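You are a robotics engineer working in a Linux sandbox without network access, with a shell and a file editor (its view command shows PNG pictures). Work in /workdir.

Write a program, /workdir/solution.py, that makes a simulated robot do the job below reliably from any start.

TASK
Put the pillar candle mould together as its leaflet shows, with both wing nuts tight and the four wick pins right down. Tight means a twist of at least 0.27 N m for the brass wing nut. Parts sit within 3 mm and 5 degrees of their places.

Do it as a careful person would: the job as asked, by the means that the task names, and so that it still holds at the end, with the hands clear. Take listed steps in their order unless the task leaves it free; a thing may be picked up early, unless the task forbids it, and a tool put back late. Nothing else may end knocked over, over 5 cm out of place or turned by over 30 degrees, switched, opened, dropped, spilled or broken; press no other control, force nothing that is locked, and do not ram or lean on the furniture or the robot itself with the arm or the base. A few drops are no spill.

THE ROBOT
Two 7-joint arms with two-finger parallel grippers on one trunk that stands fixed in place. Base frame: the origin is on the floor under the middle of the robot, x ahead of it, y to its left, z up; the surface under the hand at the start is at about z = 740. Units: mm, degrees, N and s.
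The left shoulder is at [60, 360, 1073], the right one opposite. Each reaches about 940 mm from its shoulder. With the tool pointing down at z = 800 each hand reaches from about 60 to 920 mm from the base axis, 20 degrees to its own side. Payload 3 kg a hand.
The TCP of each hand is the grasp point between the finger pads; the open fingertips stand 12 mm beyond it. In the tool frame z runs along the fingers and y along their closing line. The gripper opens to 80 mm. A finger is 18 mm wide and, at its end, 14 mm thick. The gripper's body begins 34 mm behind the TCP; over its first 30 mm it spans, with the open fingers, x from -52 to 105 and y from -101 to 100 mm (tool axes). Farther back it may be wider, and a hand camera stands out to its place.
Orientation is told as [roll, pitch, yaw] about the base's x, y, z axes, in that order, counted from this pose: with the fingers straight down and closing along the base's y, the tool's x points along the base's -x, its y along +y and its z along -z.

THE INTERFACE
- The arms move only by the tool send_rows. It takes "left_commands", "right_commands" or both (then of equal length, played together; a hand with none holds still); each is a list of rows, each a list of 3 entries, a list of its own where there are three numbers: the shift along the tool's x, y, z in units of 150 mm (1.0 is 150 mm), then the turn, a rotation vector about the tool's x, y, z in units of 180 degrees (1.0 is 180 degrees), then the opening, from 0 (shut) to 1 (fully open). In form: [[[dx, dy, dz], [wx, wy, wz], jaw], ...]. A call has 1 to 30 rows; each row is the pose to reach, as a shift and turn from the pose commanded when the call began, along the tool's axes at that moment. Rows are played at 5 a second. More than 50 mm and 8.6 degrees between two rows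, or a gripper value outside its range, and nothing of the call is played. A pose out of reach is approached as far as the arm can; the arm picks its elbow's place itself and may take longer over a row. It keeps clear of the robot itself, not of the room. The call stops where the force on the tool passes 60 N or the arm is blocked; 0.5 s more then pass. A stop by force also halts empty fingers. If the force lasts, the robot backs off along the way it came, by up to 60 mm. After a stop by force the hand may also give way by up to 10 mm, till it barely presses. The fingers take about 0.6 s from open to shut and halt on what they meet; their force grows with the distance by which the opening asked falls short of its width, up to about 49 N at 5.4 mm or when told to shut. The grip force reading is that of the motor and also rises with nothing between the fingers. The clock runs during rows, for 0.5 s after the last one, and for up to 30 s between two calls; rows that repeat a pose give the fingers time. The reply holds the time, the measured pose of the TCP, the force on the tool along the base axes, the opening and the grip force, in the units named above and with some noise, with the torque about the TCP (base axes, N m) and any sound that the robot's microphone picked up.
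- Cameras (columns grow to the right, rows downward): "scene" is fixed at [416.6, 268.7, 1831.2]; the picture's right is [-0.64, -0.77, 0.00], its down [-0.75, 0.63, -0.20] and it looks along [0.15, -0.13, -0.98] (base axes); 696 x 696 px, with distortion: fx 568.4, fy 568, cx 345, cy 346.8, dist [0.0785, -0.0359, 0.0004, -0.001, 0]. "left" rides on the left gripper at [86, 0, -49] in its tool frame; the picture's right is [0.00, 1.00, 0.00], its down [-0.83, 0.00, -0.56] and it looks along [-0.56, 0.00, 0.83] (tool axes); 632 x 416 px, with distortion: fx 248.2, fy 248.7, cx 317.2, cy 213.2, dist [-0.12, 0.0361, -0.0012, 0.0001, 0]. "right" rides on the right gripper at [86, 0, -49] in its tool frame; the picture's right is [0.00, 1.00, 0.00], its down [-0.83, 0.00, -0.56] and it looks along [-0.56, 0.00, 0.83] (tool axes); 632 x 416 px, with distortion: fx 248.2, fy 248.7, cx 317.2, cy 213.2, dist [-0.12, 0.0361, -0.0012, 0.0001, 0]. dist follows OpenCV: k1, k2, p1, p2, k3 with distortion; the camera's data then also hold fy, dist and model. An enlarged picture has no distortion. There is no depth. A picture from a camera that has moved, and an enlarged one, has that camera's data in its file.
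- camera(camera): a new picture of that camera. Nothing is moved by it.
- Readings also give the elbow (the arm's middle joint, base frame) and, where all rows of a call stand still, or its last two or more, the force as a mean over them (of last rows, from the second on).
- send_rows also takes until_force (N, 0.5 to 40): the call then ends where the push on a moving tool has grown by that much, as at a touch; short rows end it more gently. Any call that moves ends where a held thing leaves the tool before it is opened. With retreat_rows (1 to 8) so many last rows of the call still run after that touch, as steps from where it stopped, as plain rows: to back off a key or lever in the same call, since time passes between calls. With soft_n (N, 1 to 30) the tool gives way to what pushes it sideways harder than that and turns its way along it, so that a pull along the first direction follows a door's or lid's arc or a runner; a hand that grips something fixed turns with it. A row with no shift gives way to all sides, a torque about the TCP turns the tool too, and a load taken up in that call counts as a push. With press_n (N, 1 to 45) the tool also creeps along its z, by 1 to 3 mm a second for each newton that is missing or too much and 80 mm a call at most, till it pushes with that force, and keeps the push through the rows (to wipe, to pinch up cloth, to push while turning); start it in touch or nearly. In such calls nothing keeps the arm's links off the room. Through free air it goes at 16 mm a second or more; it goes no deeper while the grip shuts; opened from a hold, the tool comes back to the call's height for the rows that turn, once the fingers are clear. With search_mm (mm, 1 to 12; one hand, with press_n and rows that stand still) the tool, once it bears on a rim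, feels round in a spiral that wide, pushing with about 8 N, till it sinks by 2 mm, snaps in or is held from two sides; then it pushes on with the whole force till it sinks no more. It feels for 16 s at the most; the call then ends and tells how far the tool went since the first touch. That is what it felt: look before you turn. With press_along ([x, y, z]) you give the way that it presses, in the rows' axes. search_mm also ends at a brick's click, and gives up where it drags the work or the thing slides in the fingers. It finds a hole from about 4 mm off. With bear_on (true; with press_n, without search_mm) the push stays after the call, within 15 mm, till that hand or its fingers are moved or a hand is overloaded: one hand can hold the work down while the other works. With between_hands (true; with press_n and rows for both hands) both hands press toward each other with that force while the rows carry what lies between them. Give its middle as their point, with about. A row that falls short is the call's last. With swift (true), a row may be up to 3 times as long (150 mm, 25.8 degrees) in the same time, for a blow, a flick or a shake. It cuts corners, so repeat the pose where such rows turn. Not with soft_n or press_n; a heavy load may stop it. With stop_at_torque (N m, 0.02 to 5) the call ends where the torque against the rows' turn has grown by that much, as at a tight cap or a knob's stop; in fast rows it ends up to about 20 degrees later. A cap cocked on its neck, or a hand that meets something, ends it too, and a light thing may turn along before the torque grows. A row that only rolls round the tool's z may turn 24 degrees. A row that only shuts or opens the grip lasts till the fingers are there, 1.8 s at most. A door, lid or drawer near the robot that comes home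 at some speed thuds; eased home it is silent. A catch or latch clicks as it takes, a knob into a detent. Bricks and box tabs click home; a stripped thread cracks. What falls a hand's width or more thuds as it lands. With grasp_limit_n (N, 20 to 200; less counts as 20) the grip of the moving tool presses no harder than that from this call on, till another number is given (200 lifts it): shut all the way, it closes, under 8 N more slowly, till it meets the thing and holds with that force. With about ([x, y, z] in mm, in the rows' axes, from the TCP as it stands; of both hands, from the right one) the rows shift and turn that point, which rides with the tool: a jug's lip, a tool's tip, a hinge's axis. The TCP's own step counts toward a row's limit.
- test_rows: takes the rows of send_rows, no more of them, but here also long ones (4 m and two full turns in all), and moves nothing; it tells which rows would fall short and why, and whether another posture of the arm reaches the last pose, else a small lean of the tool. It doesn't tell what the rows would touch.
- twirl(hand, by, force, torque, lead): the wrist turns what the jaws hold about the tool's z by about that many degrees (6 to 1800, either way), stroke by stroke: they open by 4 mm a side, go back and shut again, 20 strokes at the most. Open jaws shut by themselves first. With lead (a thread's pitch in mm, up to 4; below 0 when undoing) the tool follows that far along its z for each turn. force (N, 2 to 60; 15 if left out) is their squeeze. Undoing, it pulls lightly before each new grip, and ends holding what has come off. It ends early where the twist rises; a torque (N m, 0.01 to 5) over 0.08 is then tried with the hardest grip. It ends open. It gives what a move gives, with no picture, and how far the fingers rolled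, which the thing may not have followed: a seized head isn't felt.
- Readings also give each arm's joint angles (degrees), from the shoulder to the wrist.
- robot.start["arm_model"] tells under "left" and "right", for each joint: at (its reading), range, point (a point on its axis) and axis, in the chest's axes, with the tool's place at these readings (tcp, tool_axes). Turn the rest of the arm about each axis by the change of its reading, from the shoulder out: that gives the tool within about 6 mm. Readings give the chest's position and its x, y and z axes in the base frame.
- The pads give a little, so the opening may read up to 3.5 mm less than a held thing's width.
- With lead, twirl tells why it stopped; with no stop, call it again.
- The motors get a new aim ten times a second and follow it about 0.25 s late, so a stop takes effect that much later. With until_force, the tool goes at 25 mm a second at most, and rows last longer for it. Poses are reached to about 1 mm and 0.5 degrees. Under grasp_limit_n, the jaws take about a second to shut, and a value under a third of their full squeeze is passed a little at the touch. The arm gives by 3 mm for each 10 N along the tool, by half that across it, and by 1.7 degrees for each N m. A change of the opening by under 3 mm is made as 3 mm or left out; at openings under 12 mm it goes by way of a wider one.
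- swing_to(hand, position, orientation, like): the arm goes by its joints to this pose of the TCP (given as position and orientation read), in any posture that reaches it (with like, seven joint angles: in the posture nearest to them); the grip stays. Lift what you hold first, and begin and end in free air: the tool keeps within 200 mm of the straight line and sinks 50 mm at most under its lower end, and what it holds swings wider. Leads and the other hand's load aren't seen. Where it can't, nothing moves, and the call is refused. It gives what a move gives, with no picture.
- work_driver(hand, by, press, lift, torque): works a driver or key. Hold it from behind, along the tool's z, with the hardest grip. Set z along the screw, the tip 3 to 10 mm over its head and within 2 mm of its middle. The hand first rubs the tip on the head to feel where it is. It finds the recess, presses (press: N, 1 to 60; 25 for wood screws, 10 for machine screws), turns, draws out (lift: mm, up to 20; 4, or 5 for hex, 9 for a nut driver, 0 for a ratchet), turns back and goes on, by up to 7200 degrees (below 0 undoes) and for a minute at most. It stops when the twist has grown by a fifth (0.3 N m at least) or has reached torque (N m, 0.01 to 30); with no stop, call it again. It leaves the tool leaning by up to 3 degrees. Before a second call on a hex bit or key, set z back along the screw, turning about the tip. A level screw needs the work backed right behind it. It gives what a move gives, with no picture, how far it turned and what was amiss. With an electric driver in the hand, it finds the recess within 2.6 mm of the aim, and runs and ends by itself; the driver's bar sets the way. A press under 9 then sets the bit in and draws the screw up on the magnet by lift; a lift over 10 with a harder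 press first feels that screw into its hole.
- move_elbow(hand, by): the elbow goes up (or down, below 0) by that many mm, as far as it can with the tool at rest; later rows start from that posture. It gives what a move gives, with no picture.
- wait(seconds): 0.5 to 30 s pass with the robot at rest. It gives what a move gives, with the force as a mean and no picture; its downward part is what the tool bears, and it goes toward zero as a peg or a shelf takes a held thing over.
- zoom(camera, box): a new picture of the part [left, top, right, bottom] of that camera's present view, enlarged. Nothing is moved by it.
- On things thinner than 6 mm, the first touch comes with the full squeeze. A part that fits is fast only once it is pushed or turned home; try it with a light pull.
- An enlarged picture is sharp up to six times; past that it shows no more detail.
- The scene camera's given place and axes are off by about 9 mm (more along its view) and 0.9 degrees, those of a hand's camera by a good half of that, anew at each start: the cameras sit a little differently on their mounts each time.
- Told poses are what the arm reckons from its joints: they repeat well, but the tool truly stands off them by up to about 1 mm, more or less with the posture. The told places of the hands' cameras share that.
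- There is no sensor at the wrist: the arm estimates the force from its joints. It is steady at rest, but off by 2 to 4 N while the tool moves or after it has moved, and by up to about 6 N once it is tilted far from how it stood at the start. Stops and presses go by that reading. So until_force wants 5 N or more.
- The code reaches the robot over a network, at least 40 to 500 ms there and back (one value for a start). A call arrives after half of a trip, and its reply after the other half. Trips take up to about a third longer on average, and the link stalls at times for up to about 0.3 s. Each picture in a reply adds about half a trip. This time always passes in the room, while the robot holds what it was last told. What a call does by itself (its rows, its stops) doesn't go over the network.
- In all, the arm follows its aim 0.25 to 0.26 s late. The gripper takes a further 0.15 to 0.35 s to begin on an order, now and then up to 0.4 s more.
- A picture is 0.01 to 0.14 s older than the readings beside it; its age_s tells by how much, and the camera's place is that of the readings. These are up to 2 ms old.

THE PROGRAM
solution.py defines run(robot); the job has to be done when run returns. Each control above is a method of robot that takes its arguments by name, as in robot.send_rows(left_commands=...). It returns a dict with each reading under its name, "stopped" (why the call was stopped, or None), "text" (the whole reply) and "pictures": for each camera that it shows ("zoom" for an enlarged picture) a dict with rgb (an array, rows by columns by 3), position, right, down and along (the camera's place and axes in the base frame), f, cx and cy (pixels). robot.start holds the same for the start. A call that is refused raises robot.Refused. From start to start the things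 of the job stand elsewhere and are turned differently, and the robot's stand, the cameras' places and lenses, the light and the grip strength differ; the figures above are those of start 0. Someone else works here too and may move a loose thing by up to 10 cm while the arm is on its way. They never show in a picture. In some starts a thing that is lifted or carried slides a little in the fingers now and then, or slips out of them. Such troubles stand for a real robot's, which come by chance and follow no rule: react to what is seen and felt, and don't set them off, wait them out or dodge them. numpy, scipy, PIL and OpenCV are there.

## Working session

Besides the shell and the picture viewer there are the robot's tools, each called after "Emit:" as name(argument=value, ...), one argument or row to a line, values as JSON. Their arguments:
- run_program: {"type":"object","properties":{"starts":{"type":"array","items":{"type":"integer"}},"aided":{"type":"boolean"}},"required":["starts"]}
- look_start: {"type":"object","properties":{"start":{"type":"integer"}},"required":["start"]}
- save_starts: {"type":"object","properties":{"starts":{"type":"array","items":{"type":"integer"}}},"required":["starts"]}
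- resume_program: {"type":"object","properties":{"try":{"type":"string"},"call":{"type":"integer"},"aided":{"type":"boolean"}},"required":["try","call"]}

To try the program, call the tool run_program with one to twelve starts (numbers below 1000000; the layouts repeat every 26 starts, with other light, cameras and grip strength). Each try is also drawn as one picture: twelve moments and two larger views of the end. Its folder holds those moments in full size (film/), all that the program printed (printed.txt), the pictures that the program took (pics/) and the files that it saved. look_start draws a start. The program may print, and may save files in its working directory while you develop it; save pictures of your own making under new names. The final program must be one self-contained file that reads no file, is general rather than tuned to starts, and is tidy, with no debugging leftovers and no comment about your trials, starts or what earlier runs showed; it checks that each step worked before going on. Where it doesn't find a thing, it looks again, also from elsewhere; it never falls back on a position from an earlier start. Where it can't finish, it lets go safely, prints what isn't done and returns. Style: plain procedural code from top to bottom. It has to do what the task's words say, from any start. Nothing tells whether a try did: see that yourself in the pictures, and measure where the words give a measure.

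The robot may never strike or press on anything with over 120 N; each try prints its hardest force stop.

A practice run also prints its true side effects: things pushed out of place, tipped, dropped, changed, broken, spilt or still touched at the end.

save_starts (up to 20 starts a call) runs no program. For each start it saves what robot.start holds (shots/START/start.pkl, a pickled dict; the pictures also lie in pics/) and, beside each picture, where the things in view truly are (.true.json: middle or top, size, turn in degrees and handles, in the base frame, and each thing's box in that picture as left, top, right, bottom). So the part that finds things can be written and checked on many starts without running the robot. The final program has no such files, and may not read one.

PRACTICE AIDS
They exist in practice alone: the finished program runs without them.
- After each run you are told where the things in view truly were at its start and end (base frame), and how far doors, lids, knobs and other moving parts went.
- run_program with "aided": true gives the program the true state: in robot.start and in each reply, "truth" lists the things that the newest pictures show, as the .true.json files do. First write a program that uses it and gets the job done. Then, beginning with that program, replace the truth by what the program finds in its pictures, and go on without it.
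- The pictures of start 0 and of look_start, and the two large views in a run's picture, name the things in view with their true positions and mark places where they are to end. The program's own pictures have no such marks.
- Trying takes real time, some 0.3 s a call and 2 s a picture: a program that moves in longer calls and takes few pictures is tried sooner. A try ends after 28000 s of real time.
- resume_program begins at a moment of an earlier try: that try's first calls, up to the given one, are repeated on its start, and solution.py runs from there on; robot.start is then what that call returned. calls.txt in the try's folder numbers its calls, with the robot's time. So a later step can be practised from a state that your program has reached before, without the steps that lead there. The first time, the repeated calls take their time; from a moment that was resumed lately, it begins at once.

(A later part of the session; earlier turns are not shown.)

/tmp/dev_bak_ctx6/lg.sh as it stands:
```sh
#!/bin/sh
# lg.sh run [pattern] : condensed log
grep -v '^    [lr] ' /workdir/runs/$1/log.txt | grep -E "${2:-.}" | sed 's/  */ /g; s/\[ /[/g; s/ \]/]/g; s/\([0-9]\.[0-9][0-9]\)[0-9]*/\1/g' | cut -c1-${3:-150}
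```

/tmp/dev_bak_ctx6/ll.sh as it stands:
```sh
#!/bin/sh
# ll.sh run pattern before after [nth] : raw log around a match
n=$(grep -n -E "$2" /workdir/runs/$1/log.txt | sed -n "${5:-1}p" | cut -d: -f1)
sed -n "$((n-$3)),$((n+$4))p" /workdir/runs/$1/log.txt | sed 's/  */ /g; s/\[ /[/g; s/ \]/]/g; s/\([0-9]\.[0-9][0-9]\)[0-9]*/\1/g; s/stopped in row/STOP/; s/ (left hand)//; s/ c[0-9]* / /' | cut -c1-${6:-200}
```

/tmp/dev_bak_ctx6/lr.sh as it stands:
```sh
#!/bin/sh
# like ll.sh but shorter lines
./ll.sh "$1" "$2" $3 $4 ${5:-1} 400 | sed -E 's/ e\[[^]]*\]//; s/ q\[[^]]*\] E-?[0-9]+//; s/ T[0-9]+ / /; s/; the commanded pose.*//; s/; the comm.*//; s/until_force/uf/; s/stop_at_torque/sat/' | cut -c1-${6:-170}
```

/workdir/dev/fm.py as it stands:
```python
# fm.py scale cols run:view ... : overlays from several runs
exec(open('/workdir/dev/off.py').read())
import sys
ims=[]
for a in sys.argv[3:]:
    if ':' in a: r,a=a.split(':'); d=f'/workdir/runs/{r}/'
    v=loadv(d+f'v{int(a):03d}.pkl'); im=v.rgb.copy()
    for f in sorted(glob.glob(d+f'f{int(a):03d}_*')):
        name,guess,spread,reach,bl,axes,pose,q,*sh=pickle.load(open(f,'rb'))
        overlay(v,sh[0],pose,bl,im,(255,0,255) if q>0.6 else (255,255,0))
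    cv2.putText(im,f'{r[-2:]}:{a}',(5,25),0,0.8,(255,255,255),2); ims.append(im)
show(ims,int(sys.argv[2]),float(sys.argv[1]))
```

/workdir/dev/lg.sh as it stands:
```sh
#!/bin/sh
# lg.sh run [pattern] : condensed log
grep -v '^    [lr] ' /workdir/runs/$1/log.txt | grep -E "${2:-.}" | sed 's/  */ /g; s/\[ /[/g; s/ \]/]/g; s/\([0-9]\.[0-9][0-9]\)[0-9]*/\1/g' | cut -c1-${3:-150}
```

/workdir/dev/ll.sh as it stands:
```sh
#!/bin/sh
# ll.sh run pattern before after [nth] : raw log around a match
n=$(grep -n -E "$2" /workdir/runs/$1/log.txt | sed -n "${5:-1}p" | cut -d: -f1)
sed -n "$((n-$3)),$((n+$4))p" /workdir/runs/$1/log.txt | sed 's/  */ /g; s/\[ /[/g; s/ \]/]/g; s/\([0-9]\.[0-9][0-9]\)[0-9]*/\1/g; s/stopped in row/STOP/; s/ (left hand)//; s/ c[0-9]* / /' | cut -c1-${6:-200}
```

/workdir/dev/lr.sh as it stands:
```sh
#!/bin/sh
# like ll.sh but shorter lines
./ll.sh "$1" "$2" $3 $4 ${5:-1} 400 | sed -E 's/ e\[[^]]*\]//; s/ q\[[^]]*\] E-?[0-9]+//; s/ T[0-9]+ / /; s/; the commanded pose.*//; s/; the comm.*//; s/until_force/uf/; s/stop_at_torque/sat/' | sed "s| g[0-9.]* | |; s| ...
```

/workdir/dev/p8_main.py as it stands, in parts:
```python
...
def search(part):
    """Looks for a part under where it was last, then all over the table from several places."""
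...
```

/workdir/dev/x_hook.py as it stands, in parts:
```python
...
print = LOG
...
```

```bash
cd /workdir/dev; cat > di.py <<'EOF'
import glob,re,sys,numpy as np
np.set_printoptions(precision=0,suppress=True)
num=lambda s:np.array([float(x) for x in s.split()])
for f in sorted(glob.glob(f'/workdir/runs/{sys.argv[1]}*/log.txt')):
    L=open(f).read().split('\n')
    for i,l in enumerate(L):
        m=re.match(r'draw_in (\w+)@\[([^]]*)\]',l)
        if not m: continue
        p=num(m[2]); out=''
        for j in range(i+1,min(i+90,len(L))):
            if L[j].startswith(('draw_in','pick')): break
            if "'until_force': 25" in L[j] and not out:
                g=lambda k,c:num(re.search(' '+c+r'\[([^]]*)\]',L[k])[1])
                k=j
                while "'until_force': 25" in L[k+1]: k+=1
                out=f"{L[j][4]} {'drag' if 'stopped' in L[j-2] else 'push'} att{g(j,'a')} off{(g(j-1,'p')-p)} stroke{(g(k,'p')-g(j-1,'p'))[:2]} Fz {g(j-1,'F')[2]} {g(k,'F')[2]} free {g(k+1,'F')[2] if ' F[' in L[k+1] else ''}"
            m2=re.match(r'EXAMINE \w+ ([0-9.]+) \[([^]]*)\] ([0-9.]+)',L[j])
            if m2 and out and float(m2[1])>0.6: out+=f" moved{(num(m2[2])-p)[:2]} lean {float(m2[3]):.0f}"; break
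        if out: print(f.split('/')[-2],m[1],p[:2],re.sub(' +',' ',out))
EOF
python3 di.py 04
```

```text
040_start2 nut [533. 317.] l push att[-31. -0. 0.] off[ 3. 6. 19.] stroke[23. 76.] Fz 2.4 0.4 free -0.1 moved[ 2. -1.] lean 90
040_start2 nut [535. 316.] l push att[-48. 0. -0.] off[ 4. 6. 20.] stroke[-80. -1.] Fz 0.6 0.1 free -0.9 moved[-2. -2.] lean 90
040_start2 nut [533. 314.] l push att[-24. -0. 0.] off[ 4. 6. 19.] stroke[-77. -25.] Fz 2.4 0.1 free -0.4 moved[-1. -0.] lean 90
040_start2 nut [532. 314.] l push att[-48. 0. -0.] off[ 4. 6. 19.] stroke[23. 76.] Fz 1.2 1.0 free -0.3 moved[1. 1.] lean 90
040_start2 nut [534. 315.] l push att[ 24. -15. 0.] off[ 7. 7. 21.] stroke[-77. 25.] Fz 1.4 0.6 free 0.3 moved[-6. 2.] lean 90
040_start2 nut [527. 316.] l push att[-48. -0. -0.] off[ 3. 5. 19.] stroke[-76. -24.] Fz 1.1 1.2 free 0.6
040_start7 nut [541.  34.] l push att[-21. -0. 0.] off[ 2. 6. 19.] stroke[-48. 64.] Fz -1.9 -3.0 free -1.6 moved[-3. 9.] lean 90
040_start7 nut [538.  43.] l push att[-28. -0. 0.] off[ 3. 7. 19.] stroke[-67. -47.] Fz 0.0 -1.7 free -1.1 moved[-9. -6.] lean 1
041_start15 plug [941. 419.] l drag att[-111. 0. -36.] off[-4. 0. 35.] stroke[-33. 21.] Fz 0.5 3.5 free 3.3
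041_start15 plug [909. 444.] l drag att[ 67. -15. 31.] off[ 6. -5. 36.] stroke[-74. 25.] Fz 1.3 7.4 free 7.4
041_start2 nut [533. 317.] l push att[-31. -0. -0.] off[3. 6. 5.] stroke[24. 76.] Fz 1.3 0.1 free -0.3
042_start10 plug [933. 414.] l drag att[-96. 0. -36.] off[ 5. 0. 31.] stroke[-40. -0.] Fz 3.3 3.9 free 1.0 moved[-39. 0.] lean 1
042_start3 nut [652. 258.] l push att[-7. -0. -0.] off[-10. -31. 7.] stroke[ 6. 50.] Fz 2.5 -0.4 free -0.8 moved[ 4. 39.] lean 91
042_start3 nut [655. 298.] l drag att[ 23. -30. 0.] off[-3. 6. 21.] stroke[-6. 38.] Fz 6.1 4.6 free -1.4 moved[-7. 38.] lean 90
042_start5 pin [550. 635.] l drag att[118. -0. 20.] off[112. 11. 18.] stroke[-101. -80.] Fz 3.4 4.6 free -0.8 moved[4. 0.] lean 89
042_start5 pin [554. 635.] l drag att[118. 0. 30.] off[112. 10. 18.] stroke[-101. -79.] Fz 3.2 2.7 free 0.0 moved[-35. 0.] lean 90
042_start5 pin [519. 640.] l drag att[-56. -0. -20.] off[116. 10. 16.] stroke[-61. -49.] Fz 3.5 2.8 free 0.0
048_start10 plug [933. 414.] l drag att[-112. 0. -36.] off[ 5. -1. 31.] stroke[-40. 0.] Fz 3.3 5.6 free 1.0 moved[-35. -1.] lean 1
048_start14 pin [633. -59.] l push att[-57. -0. -15.] off[ -1. -14. 13.] stroke[42. 28.] Fz 3.0 3.5 free 2.6 moved[98. 52.] lean 88
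048_start14 pin [634. -55.] l push att[-58. 0. -0.] off[-10. -20. 13.] stroke[42. 27.] Fz 2.4 3.4 free 1.3 moved[97. 47.] lean 88
048_start15 plug [940. 419.] l drag att[65. -0. 36.] off[-4. -1. 36.] stroke[-122. 43.] Fz 2.8 2.1 free -0.5 moved[-8. 3.] lean 1
048_start15 plug [932. 422.] l drag att[65. 0. 36.] off[ 3. -1. 31.] stroke[-122. 44.] Fz 2.8 3.9 free -0.4 moved[-122. 43.] lean 2
048_start15 guide [ 887. -138.] r drag att[178. 15. 30.] off[-3. 4. 31.] stroke[ -5. -79.] Fz 2.4 0.0 free -1.4 moved[ 3. -13.] lean 0
048_start15 guide [ 890. -150.] r drag att[177. 15. 30.] off[-4. 3. 31.] stroke[ -3. -39.] Fz 2.8 0.1 free -0.6 moved[ 1. -20.] lean 0
048_start4 nut [ 642. -134.] l drag att[-67. -0. -36.] off[10. 2. 24.] stroke[-128. -15.] Fz 6.3 4.5 free -0.8 moved[-122. -12.] lean 91
```

```bash
cd /workdir/dev; for s in 1 3; do echo == $s; ./lg.sh 048_start$s "^(draw_in|Setback|pick|set_down|===|EXAMINE|DROP|REST|A plug|While|unwind)" 110 | sed 's/namespace.*//' | head -34; done
```

```text
== 1
EXAMINE nut 0.94 [446.54 33.04 746.58] 90.04
EXAMINE nut 0.81 [541.06 195.4 747.04] 88.67
=== plug -81.0 t119.6 T169
pick plug@[518.56 0.92 738.6] 
REST plug 0.10 [-0.5 0.5 0.3]
=== plug -27.0 t144.1 T200
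pick plug@[612.23 297.59 738.6] 
DROP plug 0 4
Setback: the plug has left the fingers
EXAMINE plug 0.90 [655.92 91.29 767.73] 8.43
=== plug -27.0 t214.4 T282
pick plug@[452.36 342.17 738.6] 
Setback: the arm stopped on its way: stopped in row 3 (left hand): the force on the tool changed by as much as
set_down plug@[654.88 92.23 775.81]
=== plug -27.0 t278.7 T361
pick plug@[480.01 119.43 738.6] 
Setback: the arm stopped on its way: stopped in row 3 (left hand): the force on the tool changed by as much as
set_down plug@[654.53 91.53 776.32]
=== plug -27.0 t342.5 T440
pick plug@[479.89 119.98 738.6] 
Setback: the arm stopped on its way: stopped in row 2 (left hand): the force on the tool changed by as much as
set_down plug@[654.75 90.45 776.14]
=== plug -27.0 t403.3 T506
pick plug@[480.25 120.44 738.6] 
Setback: the arm stopped on its way: fell short
set_down plug@[655.89 89.86 773.6]
While putting down: the arm stopped on its way: fell short
EXAMINE plug 0.78 [651.69 91.28 788.91] 7.25
EXAMINE plug 0.43 [651.73 91.1 788.93] 7.35
EXAMINE plug 0.67 [651.72 91.23 788.79] 7.01
EXAMINE plug 0.11 [650.59 90.59 788.48] 17.02
EXAMINE plug 0.0 [650.03 94.09 808.21] 15.38
Setback: a plug is nowhere to be seen
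EXAMINE plug 0.20 [651.73 91.1 789.24] 6.85
== 3
EXAMINE nut 0.79 [571.93 33.97 738.88] 90.16
EXAMINE nut 0.81 [592.94 265.16 736.87] 1.64
=== plug -81.0 t123.7 T171
pick plug@[551.6 358.1 730.9] 
DROP plug 0 10
Setback: the plug has left the fingers
EXAMINE plug 0.63 [580.49 333.76 747.81] 121.81
EXAMINE plug 0.88 [577.39 338.59 744.78] 2.35
=== plug -81.0 t211.8 T270
pick plug@[468.32 289.58 730.9] 
REST plug 0.18 [1.1 -1.1 2.1]
=== plug -27.0 t234.9 T298
pick plug@[577.02 339.02 730.9] 
REST plug 0.04 [1. -1.5 1.6]
=== plug 27.0 t258.3 T334
pick plug@[763.21 379.97 730.9] 
REST plug -0.23 [0.3 -0.7 0.1]
Setback: the plug is not seen in its place
A plug is not in its place.
EXAMINE plug 0.90 [676.96 150.05 759.13] 7.82
=== plug 27.0 t334.2 T418
pick plug@[784.98 289.91 730.9] 
Setback: the arm stopped on its way: fell short
set_down plug@[683.37 150.19 764.08]
While putting down: the arm stopped on its way: fell short
EXAMINE plug 1.0 [679.18 151.03 759.81] 161.30
EXAMINE plug 0.0 [693.29 158.88 770.18] 68.07
Setback: a plug is nowhere to be seen
EXAMINE plug 0.0 [696.36 151.03 761.88] 86.84
Setback: a plug is nowhere to be seen
EXAMINE plug 0.0 [688.91 155.2 752.02] 144.69
Setback: a plug is nowhere to be seen
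EXAMINE plug 0.0 [690.48 144.2 775.57] 65.62
Setback: a plug is nowhere to be seen
```

```bash
cd /workdir/dev; ./lr.sh 048_start3 "plug is not seen in its place" 12 0 1 140; for s in 6 13; do echo == $s; ./lg.sh 048_start$s "^(draw_in|Setback|pick|set_down|===|EXAMINE|DROP|A plug|While|unwind)" 90 | sed 's/namespace.*//' | sed -n '/=== plug 81/,$p' | head -42; done
```

```text
 l 7r p[763. 380. 886.9] a[-83.4 0. 0.3] F[1.5 -2.6 -0.3] Tz-0.1 o42.0 t271.6 
 l 7r p[681.7 151.1 887.1] a[-87.7 -0.1 0.2] F[0.7 -1.2 -2.5] Tz-0.07 o42.0 t273.8 
 l 4r p[681.7 151.6 777.5] a[-87.7 -0.1 0.1] F[-0.5 -1.1 -0.1] Tz-0.04 o42.0 t275.3 
 fit plug v44 q0.95 n85 d[0.24 -0.18 0.04] r[-0.01 -0.2 -0.09]
 fit stand v44 q0.69 n59 d[0.09 0.18 -0.] r[0. -0. -0.]
ARM [0.09 0.18 -0.] 0.68
 l 2r p[681.6 152.2 769.6] a[-87.2 0.3 0.3] F[1.1 -1.3 1.2] Tz-0.09 o42.0 t276.8 
 l 7r p[682.5 152.1 761.] a[-87.3 0.2 0.4] F[0.3 -0.7 0.1] Tz0.07 o42.0 t279.0 {'uf': 8} STOP 7: the force on the tool changed by as much as
REST plug -0.23 [0.3 -0.7 0.1]
 l 3r p[682.6 152. 761.] a[-87.3 0.2 0.4] F[0.8 -1.8 0.4] Tz0.07 o56.9 t280.7 
 l 4r p[683.3 152. 820.9] a[-87.3 0.2 0.4] F[1.8 -0.5 -1.9] Tz-0.12 o57.0 t282.2 
 fit plug v45 q0.27 n49 d[-0.65 1.49 0.02] r[0.16 0.03 0.01]
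Setback: the plug is not seen in its place
== 6
=== plug 81.0 t352.9 T404
pick plug@[874.11 441.62 733.] 
pick nut@[476.77 149.76 740.4] 
set_down nut@[477.11 149.86 740.32]
EXAMINE nut 0.87 [459.49 139.69 739.77] 1.46
pick nut@[503.43 243.9 740.89] 
Setback: the nut is not where it was
unwind left
EXAMINE nut 0.93 [502.17 250.51 741.14] 90.49
pick nut@[503.6 244.1 741.2] 
Setback: the nut is not where it was
EXAMINE nut 0.84 [502.41 250.51 741.01] 89.86
pick nut@[503.96 244.12 741.] 
Setback: the nut is not where it was
EXAMINE nut 0.80 [501.86 250.51 741.91] 88.71
pick nut@[503.24 244.09 741.76] 
Setback: the nut is not where it was
EXAMINE nut 0.74 [502.26 250.92 741.34] 87.83
pick nut@[503.61 244.49 741.09] 
Setback: the nut is not where it was
EXAMINE nut 0.90 [502.16 250.49 741.35] 89.93
pick nut@[503.61 244.08 741.34] 
set_down nut@[503.73 243.29 741.27]
EXAMINE nut 0.78 [459.23 -103.5 741.17] 87.52
=== tube -81.0 t861.8 T901
pick tube@[530.68 406.75 733.] 
DROP tube 0 4
Setback: the tube has left the fingers
EXAMINE tube 0.97 [615.89 212.86 793.75] 0.45
pick nut@[453.83 -99.76 740.89] 
set_down nut@[454.08 -99.45 740.8]
EXAMINE nut 0.39 [529.42 529.26 751.37] 96.79
Setback: the nut did not stay where it was put
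EXAMINE nut 0.39 [535.4 523.61 749.15] 94.13
EXAMINE nut 0.32 [555.84 526.43 753.85] 96.24
EXAMINE nut 0.0 [493.63 470.56 822.93] 84.82
EXAMINE nut 0.55 [510.46 408.23 887.84] 67.73
EXAMINE nut 0.0 [545.69 489.41 871.15] 77.65
EXAMINE nut 0.39 [793.93 547.36 777.63] 97.06
EXAMINE nut 0.0 [523.37 444.32 875.43] 88.85
EXAMINE nut 0.32 [544.53 522.91 753.01] 54.30
EXAMINE nut 0.40 [785.84 550.78 779.96] 99.47
== 13
=== plug 81.0 t301.0 T375
pick plug@[665.4 306.78 747.7] 
pick nut@[490.82 42.5 755.99] 
set_down nut@[490.15 42.28 755.77]
EXAMINE nut 0.83 [459.24 40.1 753.91] 0.22
=== tube -81.0 t365.3 T448
pick tube@[660.15 388.38 747.7] 
DROP tube 4 6
Setback: the tube has left the fingers
A plug is not in its place.
EXAMINE plug 0.8 [612.46 185.38 759.77] 164.53
EXAMINE tube 0.29 [608.9 171.32 786.54] 91.62
EXAMINE tube 0.27 [595.44 245.41 787.31] 35.15
EXAMINE tube 0.27 [609.78 227.31 770.87] 89.26
EXAMINE tube 0.28 [588.56 16.04 832.95] 95.79
EXAMINE tube 0.34 [612.27 226.23 781.44] 88.58
EXAMINE tube 0.35 [728.76 224.35 776.28] 90.27
EXAMINE tube 0.26 [625.82 -14.17 783.2] 69.08
EXAMINE tube 0.33 [722.29 8.21 777.29] 85.66
EXAMINE tube 0.26 [584.41 192.19 807.76] 71.78
EXAMINE tube 0.41 [609.07 227.7 765.2] 89.54
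Setback: a tube is nowhere to be seen
EXAMINE tube 0.30 [617.06 176.7 792.92] 20.04
EXAMINE tube 0.22 [590.83 241.72 792.3] 23.33
EXAMINE tube 0.27 [633.09 166.13 771.75] 92.48
EXAMINE tube 0.54 [703.45 89.88 797.86] 91.36
EXAMINE tube 0.50 [722.5 171.98 784.08] 91.10
EXAMINE tube 0.22 [608.19 226.44 763.11] 90.91
EXAMINE tube 0.39 [728.74 223.38 774.48] 89.39
EXAMINE tube 0.38 [633.35 -28.15 780.78] 71.07
EXAMINE tube 0.49 [722.74 6.84 770.42] 90.13
EXAMINE tube 0.23 [598.53 215.05 767.63] 89.41
EXAMINE tube 0.53 [609.26 229.7 775.15] 99.61
EXAMINE tube 0.40 [617.07 221.84 775.64] 81.60
Setback: a tube is nowhere to be seen
EXAMINE tube 0.33 [617.71 177.75 799.61] 19.03
EXAMINE tube 0.37 [603.45 225.89 777.8] 72.32
EXAMINE tube 0.29 [635.55 159.02 794.87] 48.72
EXAMINE tube 0.56 [636.86 147.3 843.71] 102.80
EXAMINE tube 0.28 [630.8 144.23 859.31] 68.45
EXAMINE tube 0.26 [606.67 226.22 761.95] 88.96
EXAMINE tube 0.40 [730.43 225.7 771.24] 97.74
```

```bash
cd /workdir/dev; ./lg.sh 048_start6 "fit nut|recognise nut|Setback" 90 | sed -n '5,9p;22,36p'; ./lg.sh 048_start13 "recognise (tube|plug)" 80 | head -4; ./lr.sh 048_start6 "nut did not stay" 26 0 1 120 | head -19
```

```text
 fit nut v56 q0.89 n50 d[0.45 0.25 -1.09] r[-0.32 1.21 0.19]
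 recognise nut v[57, 58] at [460.08 139.92 744.]
 fit nut v59 q0.00 n0 d[0. 0. 0.] r[0. 0. 0.]
Setback: the nut is not where it was
 recognise nut v[67, 68] at [502.04 250.32 741.13]
 fit nut v109 q0.96 n69 d[0.12 -0.79 -0.06] r[-0.68 -0.44 0.38]
 fit nut v110 q0.93 n63 d[-1.69 0.26 2.33] r[0.04 3.84 -0.7]
 recognise nut v[111, 112] at [459.81 -99.79 744.]
Setback: the tube has left the fingers
 fit nut v123 q0.83 n69 d[0.25 0.31 -0.09] r[1.07 1.44 0.76]
 fit nut v124 q0.90 n57 d[-0.87 -0.06 0.63] r[0.02 -0.65 -0.2]
 recognise nut v[125, 126] at [520.01 439.92 744.]
Setback: the nut did not stay where it was put
 recognise nut v[134, 135] at [520.01 439.92 742.58]
 recognise nut v[141, 142] at [524. 436. 741.]
 recognise nut v[143, 144] at [520. 388. 781.]
 recognise nut v[145, 146] at [512. 336. 829.]
 recognise nut v[147, 148] at [510.46 408.23 887.84]
 recognise nut v[154, 155] at [764. 500. 781.]
 recognise nut v[156, 157] at [496. 372. 861.]
 recognise plug v[33, 34] at [613.2 182.42 773.38]
 recognise plug v[59, 60] at [612.81 182.74 773.4]
 recognise tube v[61, 62] at [613.75 181.94 789.65]
 recognise tube v[68, 69] at [592. 156. 755.7]
pick nut@[453.83 -99.76 740.89] namespace(hand='left', position=array([
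 l 13r p[465.5 -108.7 932.7] a[-214. -0.2 0.2] F[-0.6 -0.3 1.] Tz-0.07 o51.3 t955.4 
 l 4r p[465.4 -108.3 816.2] a[-214. 0. 0.] F[0.1 -0.4 0.2] Tz-0.06 o51.3 t957.1 
 fit nut v123 q0.83 n69 d[0.25 0.31 -0.09] r[1.07 1.44 0.76]
 l 3r p[466.4 -107.8 770.6] a[-213.9 0. 0.] F[-0.8 -0.5 0.4] Tz-0.2 o51.3 t959.5 
 l 5r p[466.4 -108.1 745.2] a[-213.9 0. 0.] F[-1.4 0.2 1.4] Tz-0.08 o51.3 t961.6 {'uf': 10} 
 l 3r p[466.6 -108.1 745.4] a[-213.9 0. 0.] F[-1.4 0. 1.5] Tz-0.06 o38.1 t964.2 {'grasp_limit_n': 20} 
set_down nut@[454.08 -99.45 740.8]
 l 5r p[466.6 -107.7 835.] a[-213.9 0. 0.] F[-0.4 -0.3 -0.5] Tz-0.32 o38.1 t967.0 
 l 18r p[519.5 441.7 833.7] a[-80. 0. 0.3] F[-1.1 0.9 0.4] Tz-0.09 o38.1 t971.7 
 l 8r p[519.7 441.7 834.1] a[-80.2 54.9 0.] F[-2.2 -1.3 1.8] Tz-0.36 o38.1 t974.3 
 l 3r p[519.6 441. 763.2] a[-80.3 54.8 0.] F[-2.3 -0.5 2.7] Tz-0.4 o38.1 t975.9 
 fit nut v124 q0.90 n57 d[-0.87 -0.06 0.63] r[0.02 -0.65 -0.2]
 l 5r p[519.7 441.3 753.7] a[-80.3 54.8 0.] F[-2.9 -0.4 2.9] Tz-0.41 o38.1 t978.6 {'uf': 8} 
 l 3r p[519.7 441.2 753.7] a[-80.3 54.8 0.] F[-2.9 -0.3 3.] Tz-0.41 o50.0 t980.6 
 l 4r p[520. 441.2 813.6] a[-80.3 54.7 -0.] F[-2.5 0.4 1.6] Tz-0.71 o50.0 t982.3 
examine nut@[520.67 436.19 737.2] [520.01 439.92 744.]
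 l 3r p[519.5 440.9 839.8] a[-80.3 54.7 0.] F[-2.3 -1. 1.4] Tz-0.78 o79.9 t984.0 
 l 8r p[520. 441.5 839.9] a[-80.1 0.3 0.] F[-0.3 -0.5 1.] Tz-0.28 o79.9 t986.5 
```

```bash
cd /workdir/dev; python3 fm.py 0.55 3 048_start6:59 124 125 126 134 048_start13:61 62 59 048_start3:45
```

```text
(no output)
```

View /workdir/dev/m.png

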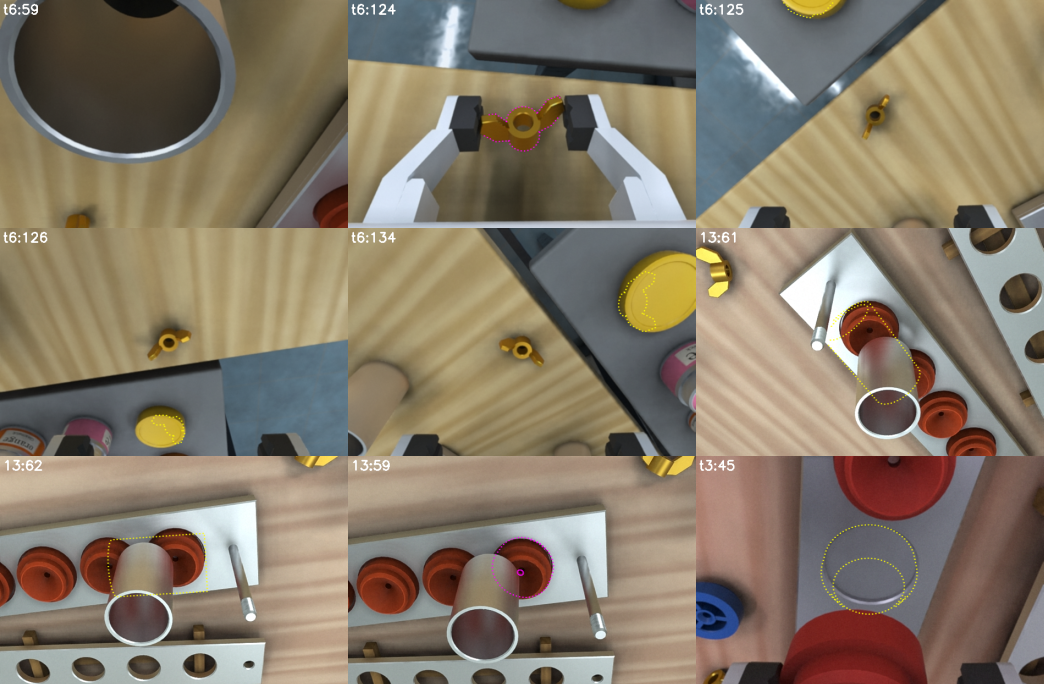

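```bash
cd /workdir/dev; sed -n '1,175p' p2_vision.py; sed -n '76,134p' p5_survey.py; cat rt.py
```

```text
# ---------------------------------------------------------------- fitting shapes to pictures

def outline(view, shape, pose, blockers):
    """Points on the shape's visible edges, in its own frame, their outward normals in the picture and shades."""
    hidden, eye = view.hidden | cover(view, blockers, 3), carry(inverse(pose), view.eye[0])
    marks = [(mark, shade) for mark, shade in zip(shape.marks, shape.shades) if (eye[2] < mark[0, 2]) == (mark[0, 2] < 2)]
    inner = cover(view, [carry(pose, solid) for solid in shape.solids], -2)
    inner |= cover(view, [carry(pose, mark) for mark, _ in marks], 1)
    points, normals, shades = [np.zeros((0, 3))], [np.zeros((0, 2))], [np.zeros(0)]
    for piece, shade in [(solid, None) for solid in shape.solids] + marks:
        corners = project(view, carry(pose, piece)).clip(-5000, 5000)
        order = cv2.convexHull(np.float32(corners), returnPoints=False).ravel()
        order = np.r_[order, order[0]]
        way = np.r_[0, np.cumsum(length(np.diff(corners[order], axis=0)))]
        stops = np.linspace(0, way[-1], int(np.clip(way[-1] / 6, 14, 140)), endpoint=False) + 1
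        here, ahead = (np.column_stack([np.interp(stops + d, way, c) for c in piece[order].T]) for d in (0, 0.5))
        pixels = project(view, carry(pose, here))
        along = project(view, carry(pose, ahead)) - pixels
        keep = (pixels > 4).all(1) & (pixels < vec(*hidden.shape[::-1]) - 5).all(1) & (length(along) > 1e-6)
        u, v = np.int32(pixels[keep].round()).T
        keep[keep] = ~(hidden[v, u] | (inner[v, u] & (shade is None)))
        points.append(here[keep])
        normals.append(along[keep, ::-1] * (1, -1) / length(along[keep])[:, None])
        shades.append(np.full(keep.sum(), shade or 0))
    return np.vstack(points), np.vstack(normals), np.concatenate(shades)


def sample(image, pixels):
    pixels = np.float32(pixels)
    return cv2.remap(image, pixels[..., 0], pixels[..., 1], cv2.INTER_LINEAR, borderMode=cv2.BORDER_REPLICATE)


def contrast(image, pixels, normals, shades):
    """The strength of an edge across these normals, relative to the brightness there."""
    outside, inside = sample(image, pixels + 0.7 * normals), sample(image, pixels - 0.7 * normals)
    step = inside - outside
    return length(step) / (length(inside + outside) / 2 + 60) * np.where(step[..., 2] * shades >= 0, 1, 0.4)


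def best_shift(view, pixels, normals, shades, reach):
    """The shift of an outline, within reach, that lays it best on the picture's edges, and how well it does."""
    step = max(reach / 16, 1.0)
    image = cv2.GaussianBlur(view.soft, (0, 0), 0.6 * step)
    shifts = np.mgrid[-16:17, -16:17].reshape(2, -1).T * step
    shifts = shifts[length(shifts) <= reach]
    votes = np.sqrt(contrast(image, pixels + shifts[:, None], normals * step, shades)).mean(1)
    votes *= 1 - 0.08 * (length(shifts) / reach) ** 2
    return shifts[votes.argmax()], votes.max()


def scale_at(view, points):
    """Pixels to the millimetre."""
    return view.lens["f"] / abs((points.mean(0) - view.eye[0]).dot(view.eye[1][:, 2]))


def support(views, shape, pose, blockers, reach):
    """How well the pictures' edges bear out a shape within reach of a pose."""
    votes = 0
    for view in views:
        edge, normals, shades = outline(view, shape, pose, blockers)
        if len(edge) >= 10:
            edge = carry(pose, edge)
            votes += best_shift(view, project(view, edge), normals, shades, reach * scale_at(view, edge))[1]
    return votes


def nearest_edges(view, pixels, normals, shades, reach):
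    """Where the picture has an edge across each outline point, and whether it has one."""
    steps = np.arange(-reach - 0.5, reach + 0.6, 0.5)
    line = pixels[:, None] + steps[:, None] * normals[:, None]
    along = (normals[:, ::-1] * (1, -1))[:, None]
    strength = sum(contrast(view.soft, line + k * along, normals[:, None], shades[:, None]) for k in (-1.5, 0, 1.5)) / 3
    before, middle, after = strength[:, :-2], strength[:, 1:-1], strength[:, 2:]
    peaks = middle * (middle >= before) * (middle > after) * np.exp(-0.7 * (steps[1:-1] / reach) ** 2)
    best = np.arange(len(pixels)), peaks.argmax(1)
    bend = np.minimum(before[best] - 2 * middle[best] + after[best], -1e-9)
    offset = steps[1:-1][best[1]] + np.clip(0.25 * (before[best] - after[best]) / bend, -0.5, 0.5)
    edges = pixels + offset[:, None] * normals
    lengthwise = contrast(view.soft, edges[:, None], along, 0)[:, 0]
    return edges, (peaks[best] > 0.016) & (lengthwise < 0.6 * middle[best])


def misfit(match, pose, eye=None):
    view, points, normals, edges = match
    return ((project(view, carry(pose, points), eye) - edges) * normals).sum(1)


def soften(errors, scale):
    return np.sign(errors) * scale * np.sqrt(np.log1p((errors / scale) ** 2))


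def fit(views, shape, guess, spread, reach=0.0, blockers=(), axes=np.eye(3)):
    """Fits a shape's pose to the edges in some pictures.

    spread says how far the guess may be off along and about the axes, reach how far to search first.
    Returns the pose, the share of the outline that lies on edges, and the matched edges.
    """
    def posed(change):
        change = change * spread
        return guess[0] + axes @ change[:3], Rotation.from_rotvec(axes @ change[3:], degrees=True).as_matrix() @ guess[1]

    change, spread = np.zeros(6), np.array(spread, float)
    for window in [0] * bool(reach) + [9, 6, 4, 2.5, 2.5]:
        matches, total = [], 0
        for view in views:
            points, normals, shades = outline(view, shape, posed(change), blockers)
            if len(points) < 10:
                continue
            pixels, total = project(view, carry(posed(change), points)), total + len(points)
            if window:
                edges, found = nearest_edges(view, pixels, normals, shades, window)
            else:
                shift, _ = best_shift(view, pixels, normals, shades, reach * scale_at(view, carry(guess, points)))
                edges, found = pixels + shift, slice(None)
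            matches.append((view, points[found], normals[found], edges[found]))
        if total < 10:
            return guess, 0.0, []

        def errors(trial):
            misfits = np.concatenate([misfit(match, posed(trial)) for match in matches])
            return np.r_[soften(misfits, max(window / 4, 0.7) if window else 20) * np.sqrt(100 / total), trial]
        change = least_squares(errors, change, method="lm", x_scale="jac", max_nfev=120).x
    pose = posed(change)
    return pose, sum((abs(misfit(match, pose)) < 1.5).sum() for match in matches) / total, matches


# ---------------------------------------------------------------- searching the table

CELL = 2.0
GRID = np.stack(np.meshgrid(np.arange(248, 1060, CELL), np.arange(-400, 760, CELL), indexing="ij"), -1)


def from_above(view, height):
    """The picture laid out on a level plane above the table, as log colours, and where it is seen."""
    points = np.dstack([GRID, np.full(GRID.shape[:2], S.table + height)])
    pixels = project(view, points.reshape(-1, 3)).reshape(GRID.shape)
    inside = (pixels > 1).all(2) & (pixels < vec(*view.hidden.shape[::-1]) - 2).all(2)
    inside &= (points - view.eye[0]) @ view.eye[1][:, 2] > 40
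    steep = length(GRID - view.eye[0][:2]) < 1.25 * (view.eye[0][2] - S.table - height)
    return np.log(sample(view.soft, pixels) + 12), inside & steep & (sample(np.float32(view.hidden), pixels) == 0)


def hues(view, tone):
    """How much redder, bluer and brighter than the table top these log colours are."""
    r, g, b = np.moveaxis(tone - S.wood[view.hand], -1, 0)
    return r - g, b - (r + g) / 2, (r + g + b) / 3


def ramp(values, low, high):
    return np.float32(np.clip((values - low) / (high - low), 0, 1))


def colour_match(kind, red, blue, bright):
    """How well these hues suit a kind of thing: red rubber, blue plastic, brass, a pin's black knob, or else grey."""
    if kind == "plug":
        return ramp(red, 0.35, 0.6) * ramp(-bright, 0.1, 0.4)
    if kind == "guide":
        return ramp(blue - red, 0.6, 1.0)
    if kind == "nut":
        return ramp(-blue - 0.5 * red.clip(0), 0.12, 0.35) * ramp(-red, -0.45, -0.3)
    if kind == "pin":
        return ramp(-bright, 0.7, 1.1) * ramp(-abs(blue - red - 0.38), -0.45, -0.25)
    return ramp(blue - red, 0.12, 0.28) * ramp(bright, -0.7, -0.4)


def learn_wood(view):
    tone, seen = from_above(view, 0)
    S.wood[view.hand] = np.median(tone[seen & (GRID[..., 0] < 750) & (abs(GRID[..., 1] - 150) < 300)], axis=0)


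def mosaic(views, height, cue):
    """The mean of a colour cue over the pictures that show each place, and where any does."""
    total, count = 0, 0

def new_part(kind, pose):
    """held is the pose in the tool's frame, seat the place in the mould, sure whether the pose can be trusted."""
    S.parts.append(SimpleNamespace(kind=kind, pose=pose, held=None, hand=None, seat=None, done=False, sure=kind != "nut"))


def loose(kind):
    return [part for part in S.parts if part.kind == kind and part.seat is None]


def map_scenery(leaflet):
    """Notes as obstacles the leaflet, the neighbours' leaflets and things on both sides of it, and the wall."""
    def area(near, far, right, left, top):
        return slab(S.bench, ((far - near) / 2, (left - right) / 2), top, (foot + (near + far) / 2, (left + right) / 2))
    foot, edge = carry(inverse(S.bench), leaflet[0])[0], S.bench_width
    facing = S.bench[0], S.bench[1] @ turn("z", -90)
    S.scenery = [slab(leaflet, (215, 74), 139, (0, 71), slope=1.77),
                 *(slab(facing, (250, 72), 135, (x, foot + 70), slope=1.83) for x in (380, -edge - 320)),
                 area(-165, 0, -230, -44, 28), area(-310, -185, -230, -63, 80), area(-340, 100, -600, -230, 125),
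                 area(-330, -160, edge + 50, edge + 500, 28), area(-160, 100, edge + 50, edge + 500, 60),
                 area(195, 300, -600, edge + 500, 150)]


def find_things(views):
    """Notes all the parts and the things round them. Returns False if the pictures do not show all."""
    S.bench, S.bench_width = find_bench(views)
    leaflet, quality, _ = fit(views, SHAPES["leaflet"], find_bar(views, "leaflet", 5)[1], (10, 10, 0.1, 0.1, 0.1, 2), 25)
    holder_score, S.holder = find_holder(views)
    plate_score, S.plate_rest = find_bar(views, "plate", PLATE_ON_REST)
    print("SCORE leaflet holder plate", quality, holder_score, plate_score)
    found = [("plate", S.plate_rest)] + [("pin", upright([*xy, S.table + PIN_IN_HOLDER])) for _, xy in pins_in_holder(views)]
    for kind in ("plug", "tube", "nut", "guide"):
        found += [(kind, upright([*xy, S.table])) for score, xy in spot(views, kind)[:len(PLACES[kind])] if score > 0.3]
        print("SCORE", kind, [(round(s, 2), p.round().tolist()) for s, p in spot(views, kind)[:len(PLACES[kind]) + 1]])
    if min(quality, holder_score, plate_score) < 0.45 or len(found) < sum(map(len, PLACES.values())):
        return False
    for kind, pose in found:
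        new_part(kind, pose)
    map_scenery(leaflet)
    S.laid_out, S.first_tones = found, [np.log(view.soft + 12) for view in views[:len(LOOKOUTS)]]
    return True


def survey():
    go("right", PARK["right"], (0, 0, 0))
    views = []
    for shift in SHIFTS:
        views += look_round(shift)
        if "left" not in S.calibrated:
            learn_wood(views[0])
            S.bench, S.bench_width = find_bench(views)
            score, S.stand = find_bar(views, "stand", STAND_TOP)
            print("SCORE stand", score)
            if score < 0.4:
                continue
            calibrate_left(views)
        if find_things(views):
            return calibrate_right()
    raise Trouble("not all parts of the mould are to be seen")
# rt.py run start[:kind] ... : re-run recognise on logged examines; results in rt_<run>_<start>.pkl
exec(open('/workdir/dev/off.py').read())
import sys,re,time,os
def cases(run):
    load_run(run,'end'); d=f'/workdir/runs/{run}/'; L=open(d+'log.txt').read(); out=[]
    for m in re.finditer(r'recognise (\w+) v\[(\d+), (\d+)\] at \[([^\]]*)\]\nEXAMINE \w+ ([\d.]+)',L):
        place=vec(*map(float,m[4].split()))
        if not any(o[0]==m[1] and length(o[3]-place)<12 for o in out): out.append((m[1],int(m[2]),int(m[3]),place,float(m[5])))
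    return d,out
if __name__=='__main__':
  ims=[]
  for a in sys.argv[2:]:
    s,*k=a.split(':'); d,cs=cases(f'{sys.argv[1]}_start{s}'); keep=[p for p in S.parts if p.kind=='pin' and p.hand is None]
    for kind,i,j,place,q0 in cs:
        if k and kind not in k and str(i) not in k: continue
        S.parts=keep; V=[loadv(d+f'v{n:03d}.pkl') for n in (i,j)]; t=time.time(); part=SimpleNamespace(kind=kind)
        q,pose=recognise(part,V,place+(0 if int(sys.argv[1])>42 else 22 if kind=='tube' else 4)*UP); part.pose=pose
        print(f'{s}:{i} {kind} {q0:.2f}>{q:.2f} l{lean(pose):.0f} z{extent(part)[:,2].min()-S.table:.0f}',end='; ',flush=True)
        im=overlay(V[0],SHAPES[kind],pose,(),None,(255,0,255) if q>0.6 else (255,255,0)); cv2.putText(im,f'{s}:{i} {kind} {q:.2f}',(5,35),0,1.1,(255,255,255),2)
        pickle.dump(im,open(f'/tmp/rt_{s}_{i}.pkl','wb'))
    print(f'({time.time()-t:.0f}s)')
```

```bash
cd /workdir/dev; for s in 10 5 14; do echo == $s; ./lg.sh 048_start$s "^(draw_in|Setback|pick|set_down|===|EXAMINE|DROP|A plug|While|unwind)" 90 | sed 's/namespace.*//' | sed -n '/=== pin -81/,$p' | uniq | tr '\n' ';' | sed 's/\.[0-9]*//g; s/EXAMINE pin 0/EX/g; s/Setback: there is no room to grip the pin/NOROOM/g' | cut -c1-1500; echo; done; cat mc.py; sed -n '41,60p' off.py
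```

```text
== 10
=== pin -81 t1683 T2519;pick pin@[577 -138 752] ;DROP pin 4 10;Setback: the pin has left the fingers;EX [622 212 854] 27;EX [633 186 772] 76;=== pin -81 t1788 T2615;pick pin@[667 -122 752] ;DROP pin 0 9;Setback: the pin has left the fingers;EX [670 178 862] 8;EX [762 -118 755] 87;=== pin -81 t1909 T2710;pick pin@[537 -146 752] ;=== pin -27 t1951 T2796;pick pin@[619 -127 752] ;=== pin 27 t1989 T2874;pick pin@[661 -80 749] ;set_down pin@[660 -80 749];EX [489 63 753] 88;pick pin@[546 154 751] ;=== pin 81 t2082 T3054;draw_in pin@[614 84 746];Setback: the arm stopped on its way: stopped in row 3 (left hand): the force on the tool c;=== pin 81 t2144 T3231;draw_in pin@[614 84 746];draw_in pin@[616 83 746];NOROOM;

== 5
=== pin -81 t1660 T2397;pick pin@[678 -46 752] ;DROP pin 2 10;Setback: the pin has left the fingers;EX [628 327 871] 28;EX [665 251 755] 87;=== pin -81 t1773 T2511;pick pin@[586 -48 752] ;DROP pin 2 15;Setback: the pin has left the fingers;EX [606 326 847] 17;EX [445 179 755] 86;=== pin -81 t1888 T2618;pick pin@[630 -44 752] ;=== pin -27 t1933 T2675;pick pin@[547 -50 752] ;=== pin 27 t1971 T2744;pick pin@[539 128 749] ;set_down pin@[541 128 749];EX [454 101 754] 87;pick pin@[505 195 750] ;=== pin 81 t2047 T2830;draw_in pin@[663 358 750];draw_in pin@[665 358 750];NOROOM;=== pin 81 t2111 T2895;draw_in pin@[665 358 750];NOROOM;=== pin 81 t2166 T2951;draw_in pin@[665 358 750];NOROOM;=== pin 81 t2221 T3005;draw_in pin@[665 358 750];NOROOM;=== pin 81 t2276 T3059;draw_in pin@[665 358 750];NOROOM;=== pin 81 t2330 T3113;draw_in pin@[665 358 750];NOROOM;=== pin 81 t2385 T3165;draw_in pin@[665 358 750];NOROOM;=== pin 81 t2439 T3219;draw_in pin@[665 358 750];NOROOM;

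== 14
=== pin -81 t1318 T1846;pick pin@[682 -95 737] ;DROP pin 0 10;Setback: the pin has left the fingers;EX [673 271 842] 21;EX [728 -10 739] 88;=== pin -81 t1426 T1967;pick pin@[721 -106 737] ;=== pin -27 t1468 T2044;pick pin@[765 -115 737] ;=== pin 27 t1505 T2144;pick pin@[809 -130 737] ;DROP pin 3 8;Setback: the pin has left the fingers;EX [757 75 874] 66;EX [801 -81 740] 87;=== pin 27 t1622 T2270;draw_in pin@[633 -59 737];EX [730 -7 739] 88;EX [730 -7 739] 87;draw_in pin@[634 -54 734];EX [730 -8 739] 87;pick pin@[630 -47 735] ;set_down pin@[629 -48 735];EX [481 -40 738] 86;pick pin@[373 -41 732] ;=== pin 81 t1804 T2516;draw_in pin@[902 -118 736];Setback: the pin is not where it was;EX [801 -81 740] 88;=== pin 81 t1884 T2594;draw_in pin@[902 -118 737];Setback: the pin is not where it was;EX [801 -81 741] 87;=== pin 81 t1970 T2666;draw_in pin@[902 -118 736];Setback: the pin is not where it was;EX [801 -81 741] 91;=== pin 81 t2051 T2732;draw_in pin@[902 -118 744];Setback: the pin is not where it was;EX [801 -81 740] 87;=== pin 81 t2132 T2798;draw_in pin@[902 -118 736];Setback: the pin is not where it was;EX [801 -81 740] 87;=== pin 81 t2213 T2865;draw_in pin@[902 -118 736];Setback: the pin is not where it was;EX [800 -81 738] 89;=== pin 81 t2294 T2936;draw_in pin@[901 -118 738];Setback: the pin is not where it was;EX [801 -81 740] 87;=== pin 81 t2378 T3001;draw_in pin@[902 -118 736];Setback: the pin is not where it was;

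# offline Monte Carlo of the recovery planner: mc.py seed count kinds...
exec(open('/workdir/dev/off.py').read())
import sys,time
rng=np.random.default_rng(int(sys.argv[1]))
class X(Exception): pass
def approach(part,way): raise X(way)
def lay(part,xy,axes):
    part.pose=(np.zeros(3),axes); part.pose=(vec(*xy,S.table)-(*middle_of(part)[:2],extent(part)[:,2].min()),axes)
def scene(s,kind,n):
    for k,v in pickle.load(open(f'/workdir/dev/st{s}.pkl','rb')).items(): setattr(S,k,v)
    S.at={h:PARK[h].copy() for h in SIDE}; S.att={h:vec(0,0,0) for h in SIDE}; S.tight=False
    for k,seat in open_places():
        part=loose(k)[rng.integers(len(loose(k)))]
        if k==kind and seat==PLACES[k][n]: return part,seat
        part.seat,part.done=seat,True; part.pose=home(k,seat),S.stand[1]
def recover(part,seat):
    out=[]
    for _ in range(8):
        moved=part if best_grip(part) else in_the_way(part) or part
        g=best_grip(moved)
        if not g:
            try: draw_in(moved)
            except X as e:
                way=e.args[0]; tb=e.__traceback__.tb_next.tb_frame.f_locals; part.pose=(part.pose[0]+tb['shift'],part.pose[1])
                out.append(f"{'push' if tb['pushing'] else 'drag'}{length(tb['shift']):.0f}{way.hand[0]}"); continue
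            except Trouble: return out+['NOROOM']
        moved.hand,moved.held=g.hand,chain(inverse((g.position,frame(g.attitude))),moved.pose); S.att[g.hand]=g.attitude
        out.append(f"{'' if moved is part else moved.kind}{g.hand[0]}{g.attitude[1]:.0f}c{g.cost:.0f}")
        if moved is part and best_seating(part,seat): return out+['ok']
        l=cheapest(landings(moved),WIDTH[moved.kind]+11)
        if not l: return out+['NOLAND']
        moved.pose=chain((l.position,frame(l.attitude)),moved.held); moved.held=None; a=lean(moved.pose); out.append(f">{a:.0f}")
        xy=middle_of(moved)[:2]; top=heading(moved.pose[1][:,2])
        if a<FALLS_UPRIGHT[moved.kind]+5: lay(moved,xy,turn('z',heading(moved.pose[1][:,0])))
        elif a<105: lay(moved,xy,turn('ZYZ',(top,87 if moved.kind=='pin' else 90,71)))
    return out+['LOOP']
if __name__=='__main__':
  for kind in sys.argv[3:]:
    for i in range(int(sys.argv[2])):
        s=int(rng.choice(list(range(1,16))+[26])); part,seat=scene(s,kind,rng.integers(len(PLACES[kind]))); p0=part.pose[0]; part.hand='left'
        while True:
            xy=(p0+rng.choice([0,rng.uniform()])*(home(kind,seat)-p0))[:2]+rng.normal(0,55,2)
            sl={'plug':[90,180],'guide':[90,180,180],'tube':[90],'nut':[90],'pin':[87],'plate':[0]}[kind]; sl=rng.choice(sl)
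            lay(part,xy,turn('ZYZ',(rng.uniform(0,360),sl,rng.choice([71,109]))))
            if gaps(extent(part),obstacles(part)).min()>0 and carry(inverse(S.bench), part.pose[0])[1] < S.bench_width - 20: break
        t=time.time(); rel=carry(inverse(S.stand),middle_of(part))[:2]
        print(kind,i,s,sl,xy.round().astype(int),rel.round().astype(int),' '.join(recover(part,seat)),f'{time.time()-t:.0f}s',flush=True)
    v=SimpleNamespace(hand='left',lens=pic,rgb=pic['rgb'],told=told,eye=nudged(told,m),tool=tool)
    v.soft=cv2.GaussianBlur(np.float32(v.rgb),(0,0),0.8); v.hidden=cover(v,[carry(tool,p) for p in fingers(r['left_opening'])],4)
    return v
def tri(views,pix):
    return least_squares(lambda P: np.concatenate([project(v,P)[0]-p for v,p in zip(views,pix)]), [600,0,760.])
def shapefit(views, make, g0, poses, spread, iters=3, blockers=(), steps=(0.5,0.15)):
    g=np.array(g0,float)
    for it in range(iters):
        poses=[fit(views,make(g),p,spread,0,blockers)[0] for p in poses]
        blur=[cv2.GaussianBlur(v.soft,(0,0),1.8 if it<1 else 0.6) for v in views]
        def cost(g):
            c=0
            for p in poses:
                for v,b in zip(views,blur):
                    pts,n,sh=outline(v,make(g),p,blockers)
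                    if len(pts)>5: c+=np.sqrt(contrast(b,project(v,carry(p,pts)),n,sh)).mean()
            return c
        best=cost(g)
        for st in steps:
            for i in range(len(g)):
```

```bash
cd /workdir/dev; ./lg.sh 048_start5 "Not done|put tog|Stopped"; ./lg.sh 048_start14 "Not done|put tog|Stopped"; ./lg.sh 048_start14 "fit pin|recognise pin" | grep -B2 -A1 "q0.[0-4]" | head -4;  ./lg.sh 048_start5 "recognise pin" | head -2; ./lg.sh 048_start10 "recognise pin" | head -2; grep -A12 "draw_in pin" ../runs/048_start5/log.txt | grep "fit pin" | head -1 | cut -c1-100;  ./lr.sh 048_start10 "stopped in row 3" 3 0 1
```

```text
Not done: pin
Not done: pin
 recognise pin v[227, 228] at [764.79 13.99 739.5]
 fit pin v229 q0.91 n75 d[-1.53 -1.04 -0.04] r[0.1 -0.54 0.34]
 fit pin v230 q0.00 n0 d[0. 0. 0.] r[0. 0. 0.]
 fit pin v230 q0.00 n0 d[0. 0. 0.] r[0. 0. 0.]
 recognise pin v[218, 219] at [606.2 332.07 863.6]
 recognise pin v[225, 226] at [664. 252. 755.8]
 recognise pin v[216, 217] at [668.4 222.88 863.49]
 recognise pin v[223, 224] at [636. 188. 771.5]
  fit pin v257 q0.79 n151 d[ 1.7  -0.35 -0.06] r[ 2.6  -0.01 -3.04]
 l 2r p[667.8 114.9 932.9] a[-117.2 0. -0.1] F[-1. 3. 2.] Tz-0.04 o60.0 t2096.4 
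 l 15r p[625.6 195. 933.8] a[-11.7 0.3 0.] F[0.7 1.6 2.4] Tz0.03 o60.0 t2100.1 
 l 7r p[625.7 194.7 933.6] a[-11.6 -30.1 -30.] F[-1. 3.7 1.4] Tz-0.06 o60.0 t2102.2 
 l 3r p[626.1 195.3 875.] a[-11.3 -30.5 -29.4] F[-0.8 3.3 5.] Tz-0.4 o60.0 t2105.9 {'uf': 15} STOP 3: the force on the tool changed by as much as w 
```

```bash
cd /workdir/dev; python3 fm.py 0.55 3 048_start5:225 257 048_start10:223 224 048_start14:227 230
```

```text
(no output)
```

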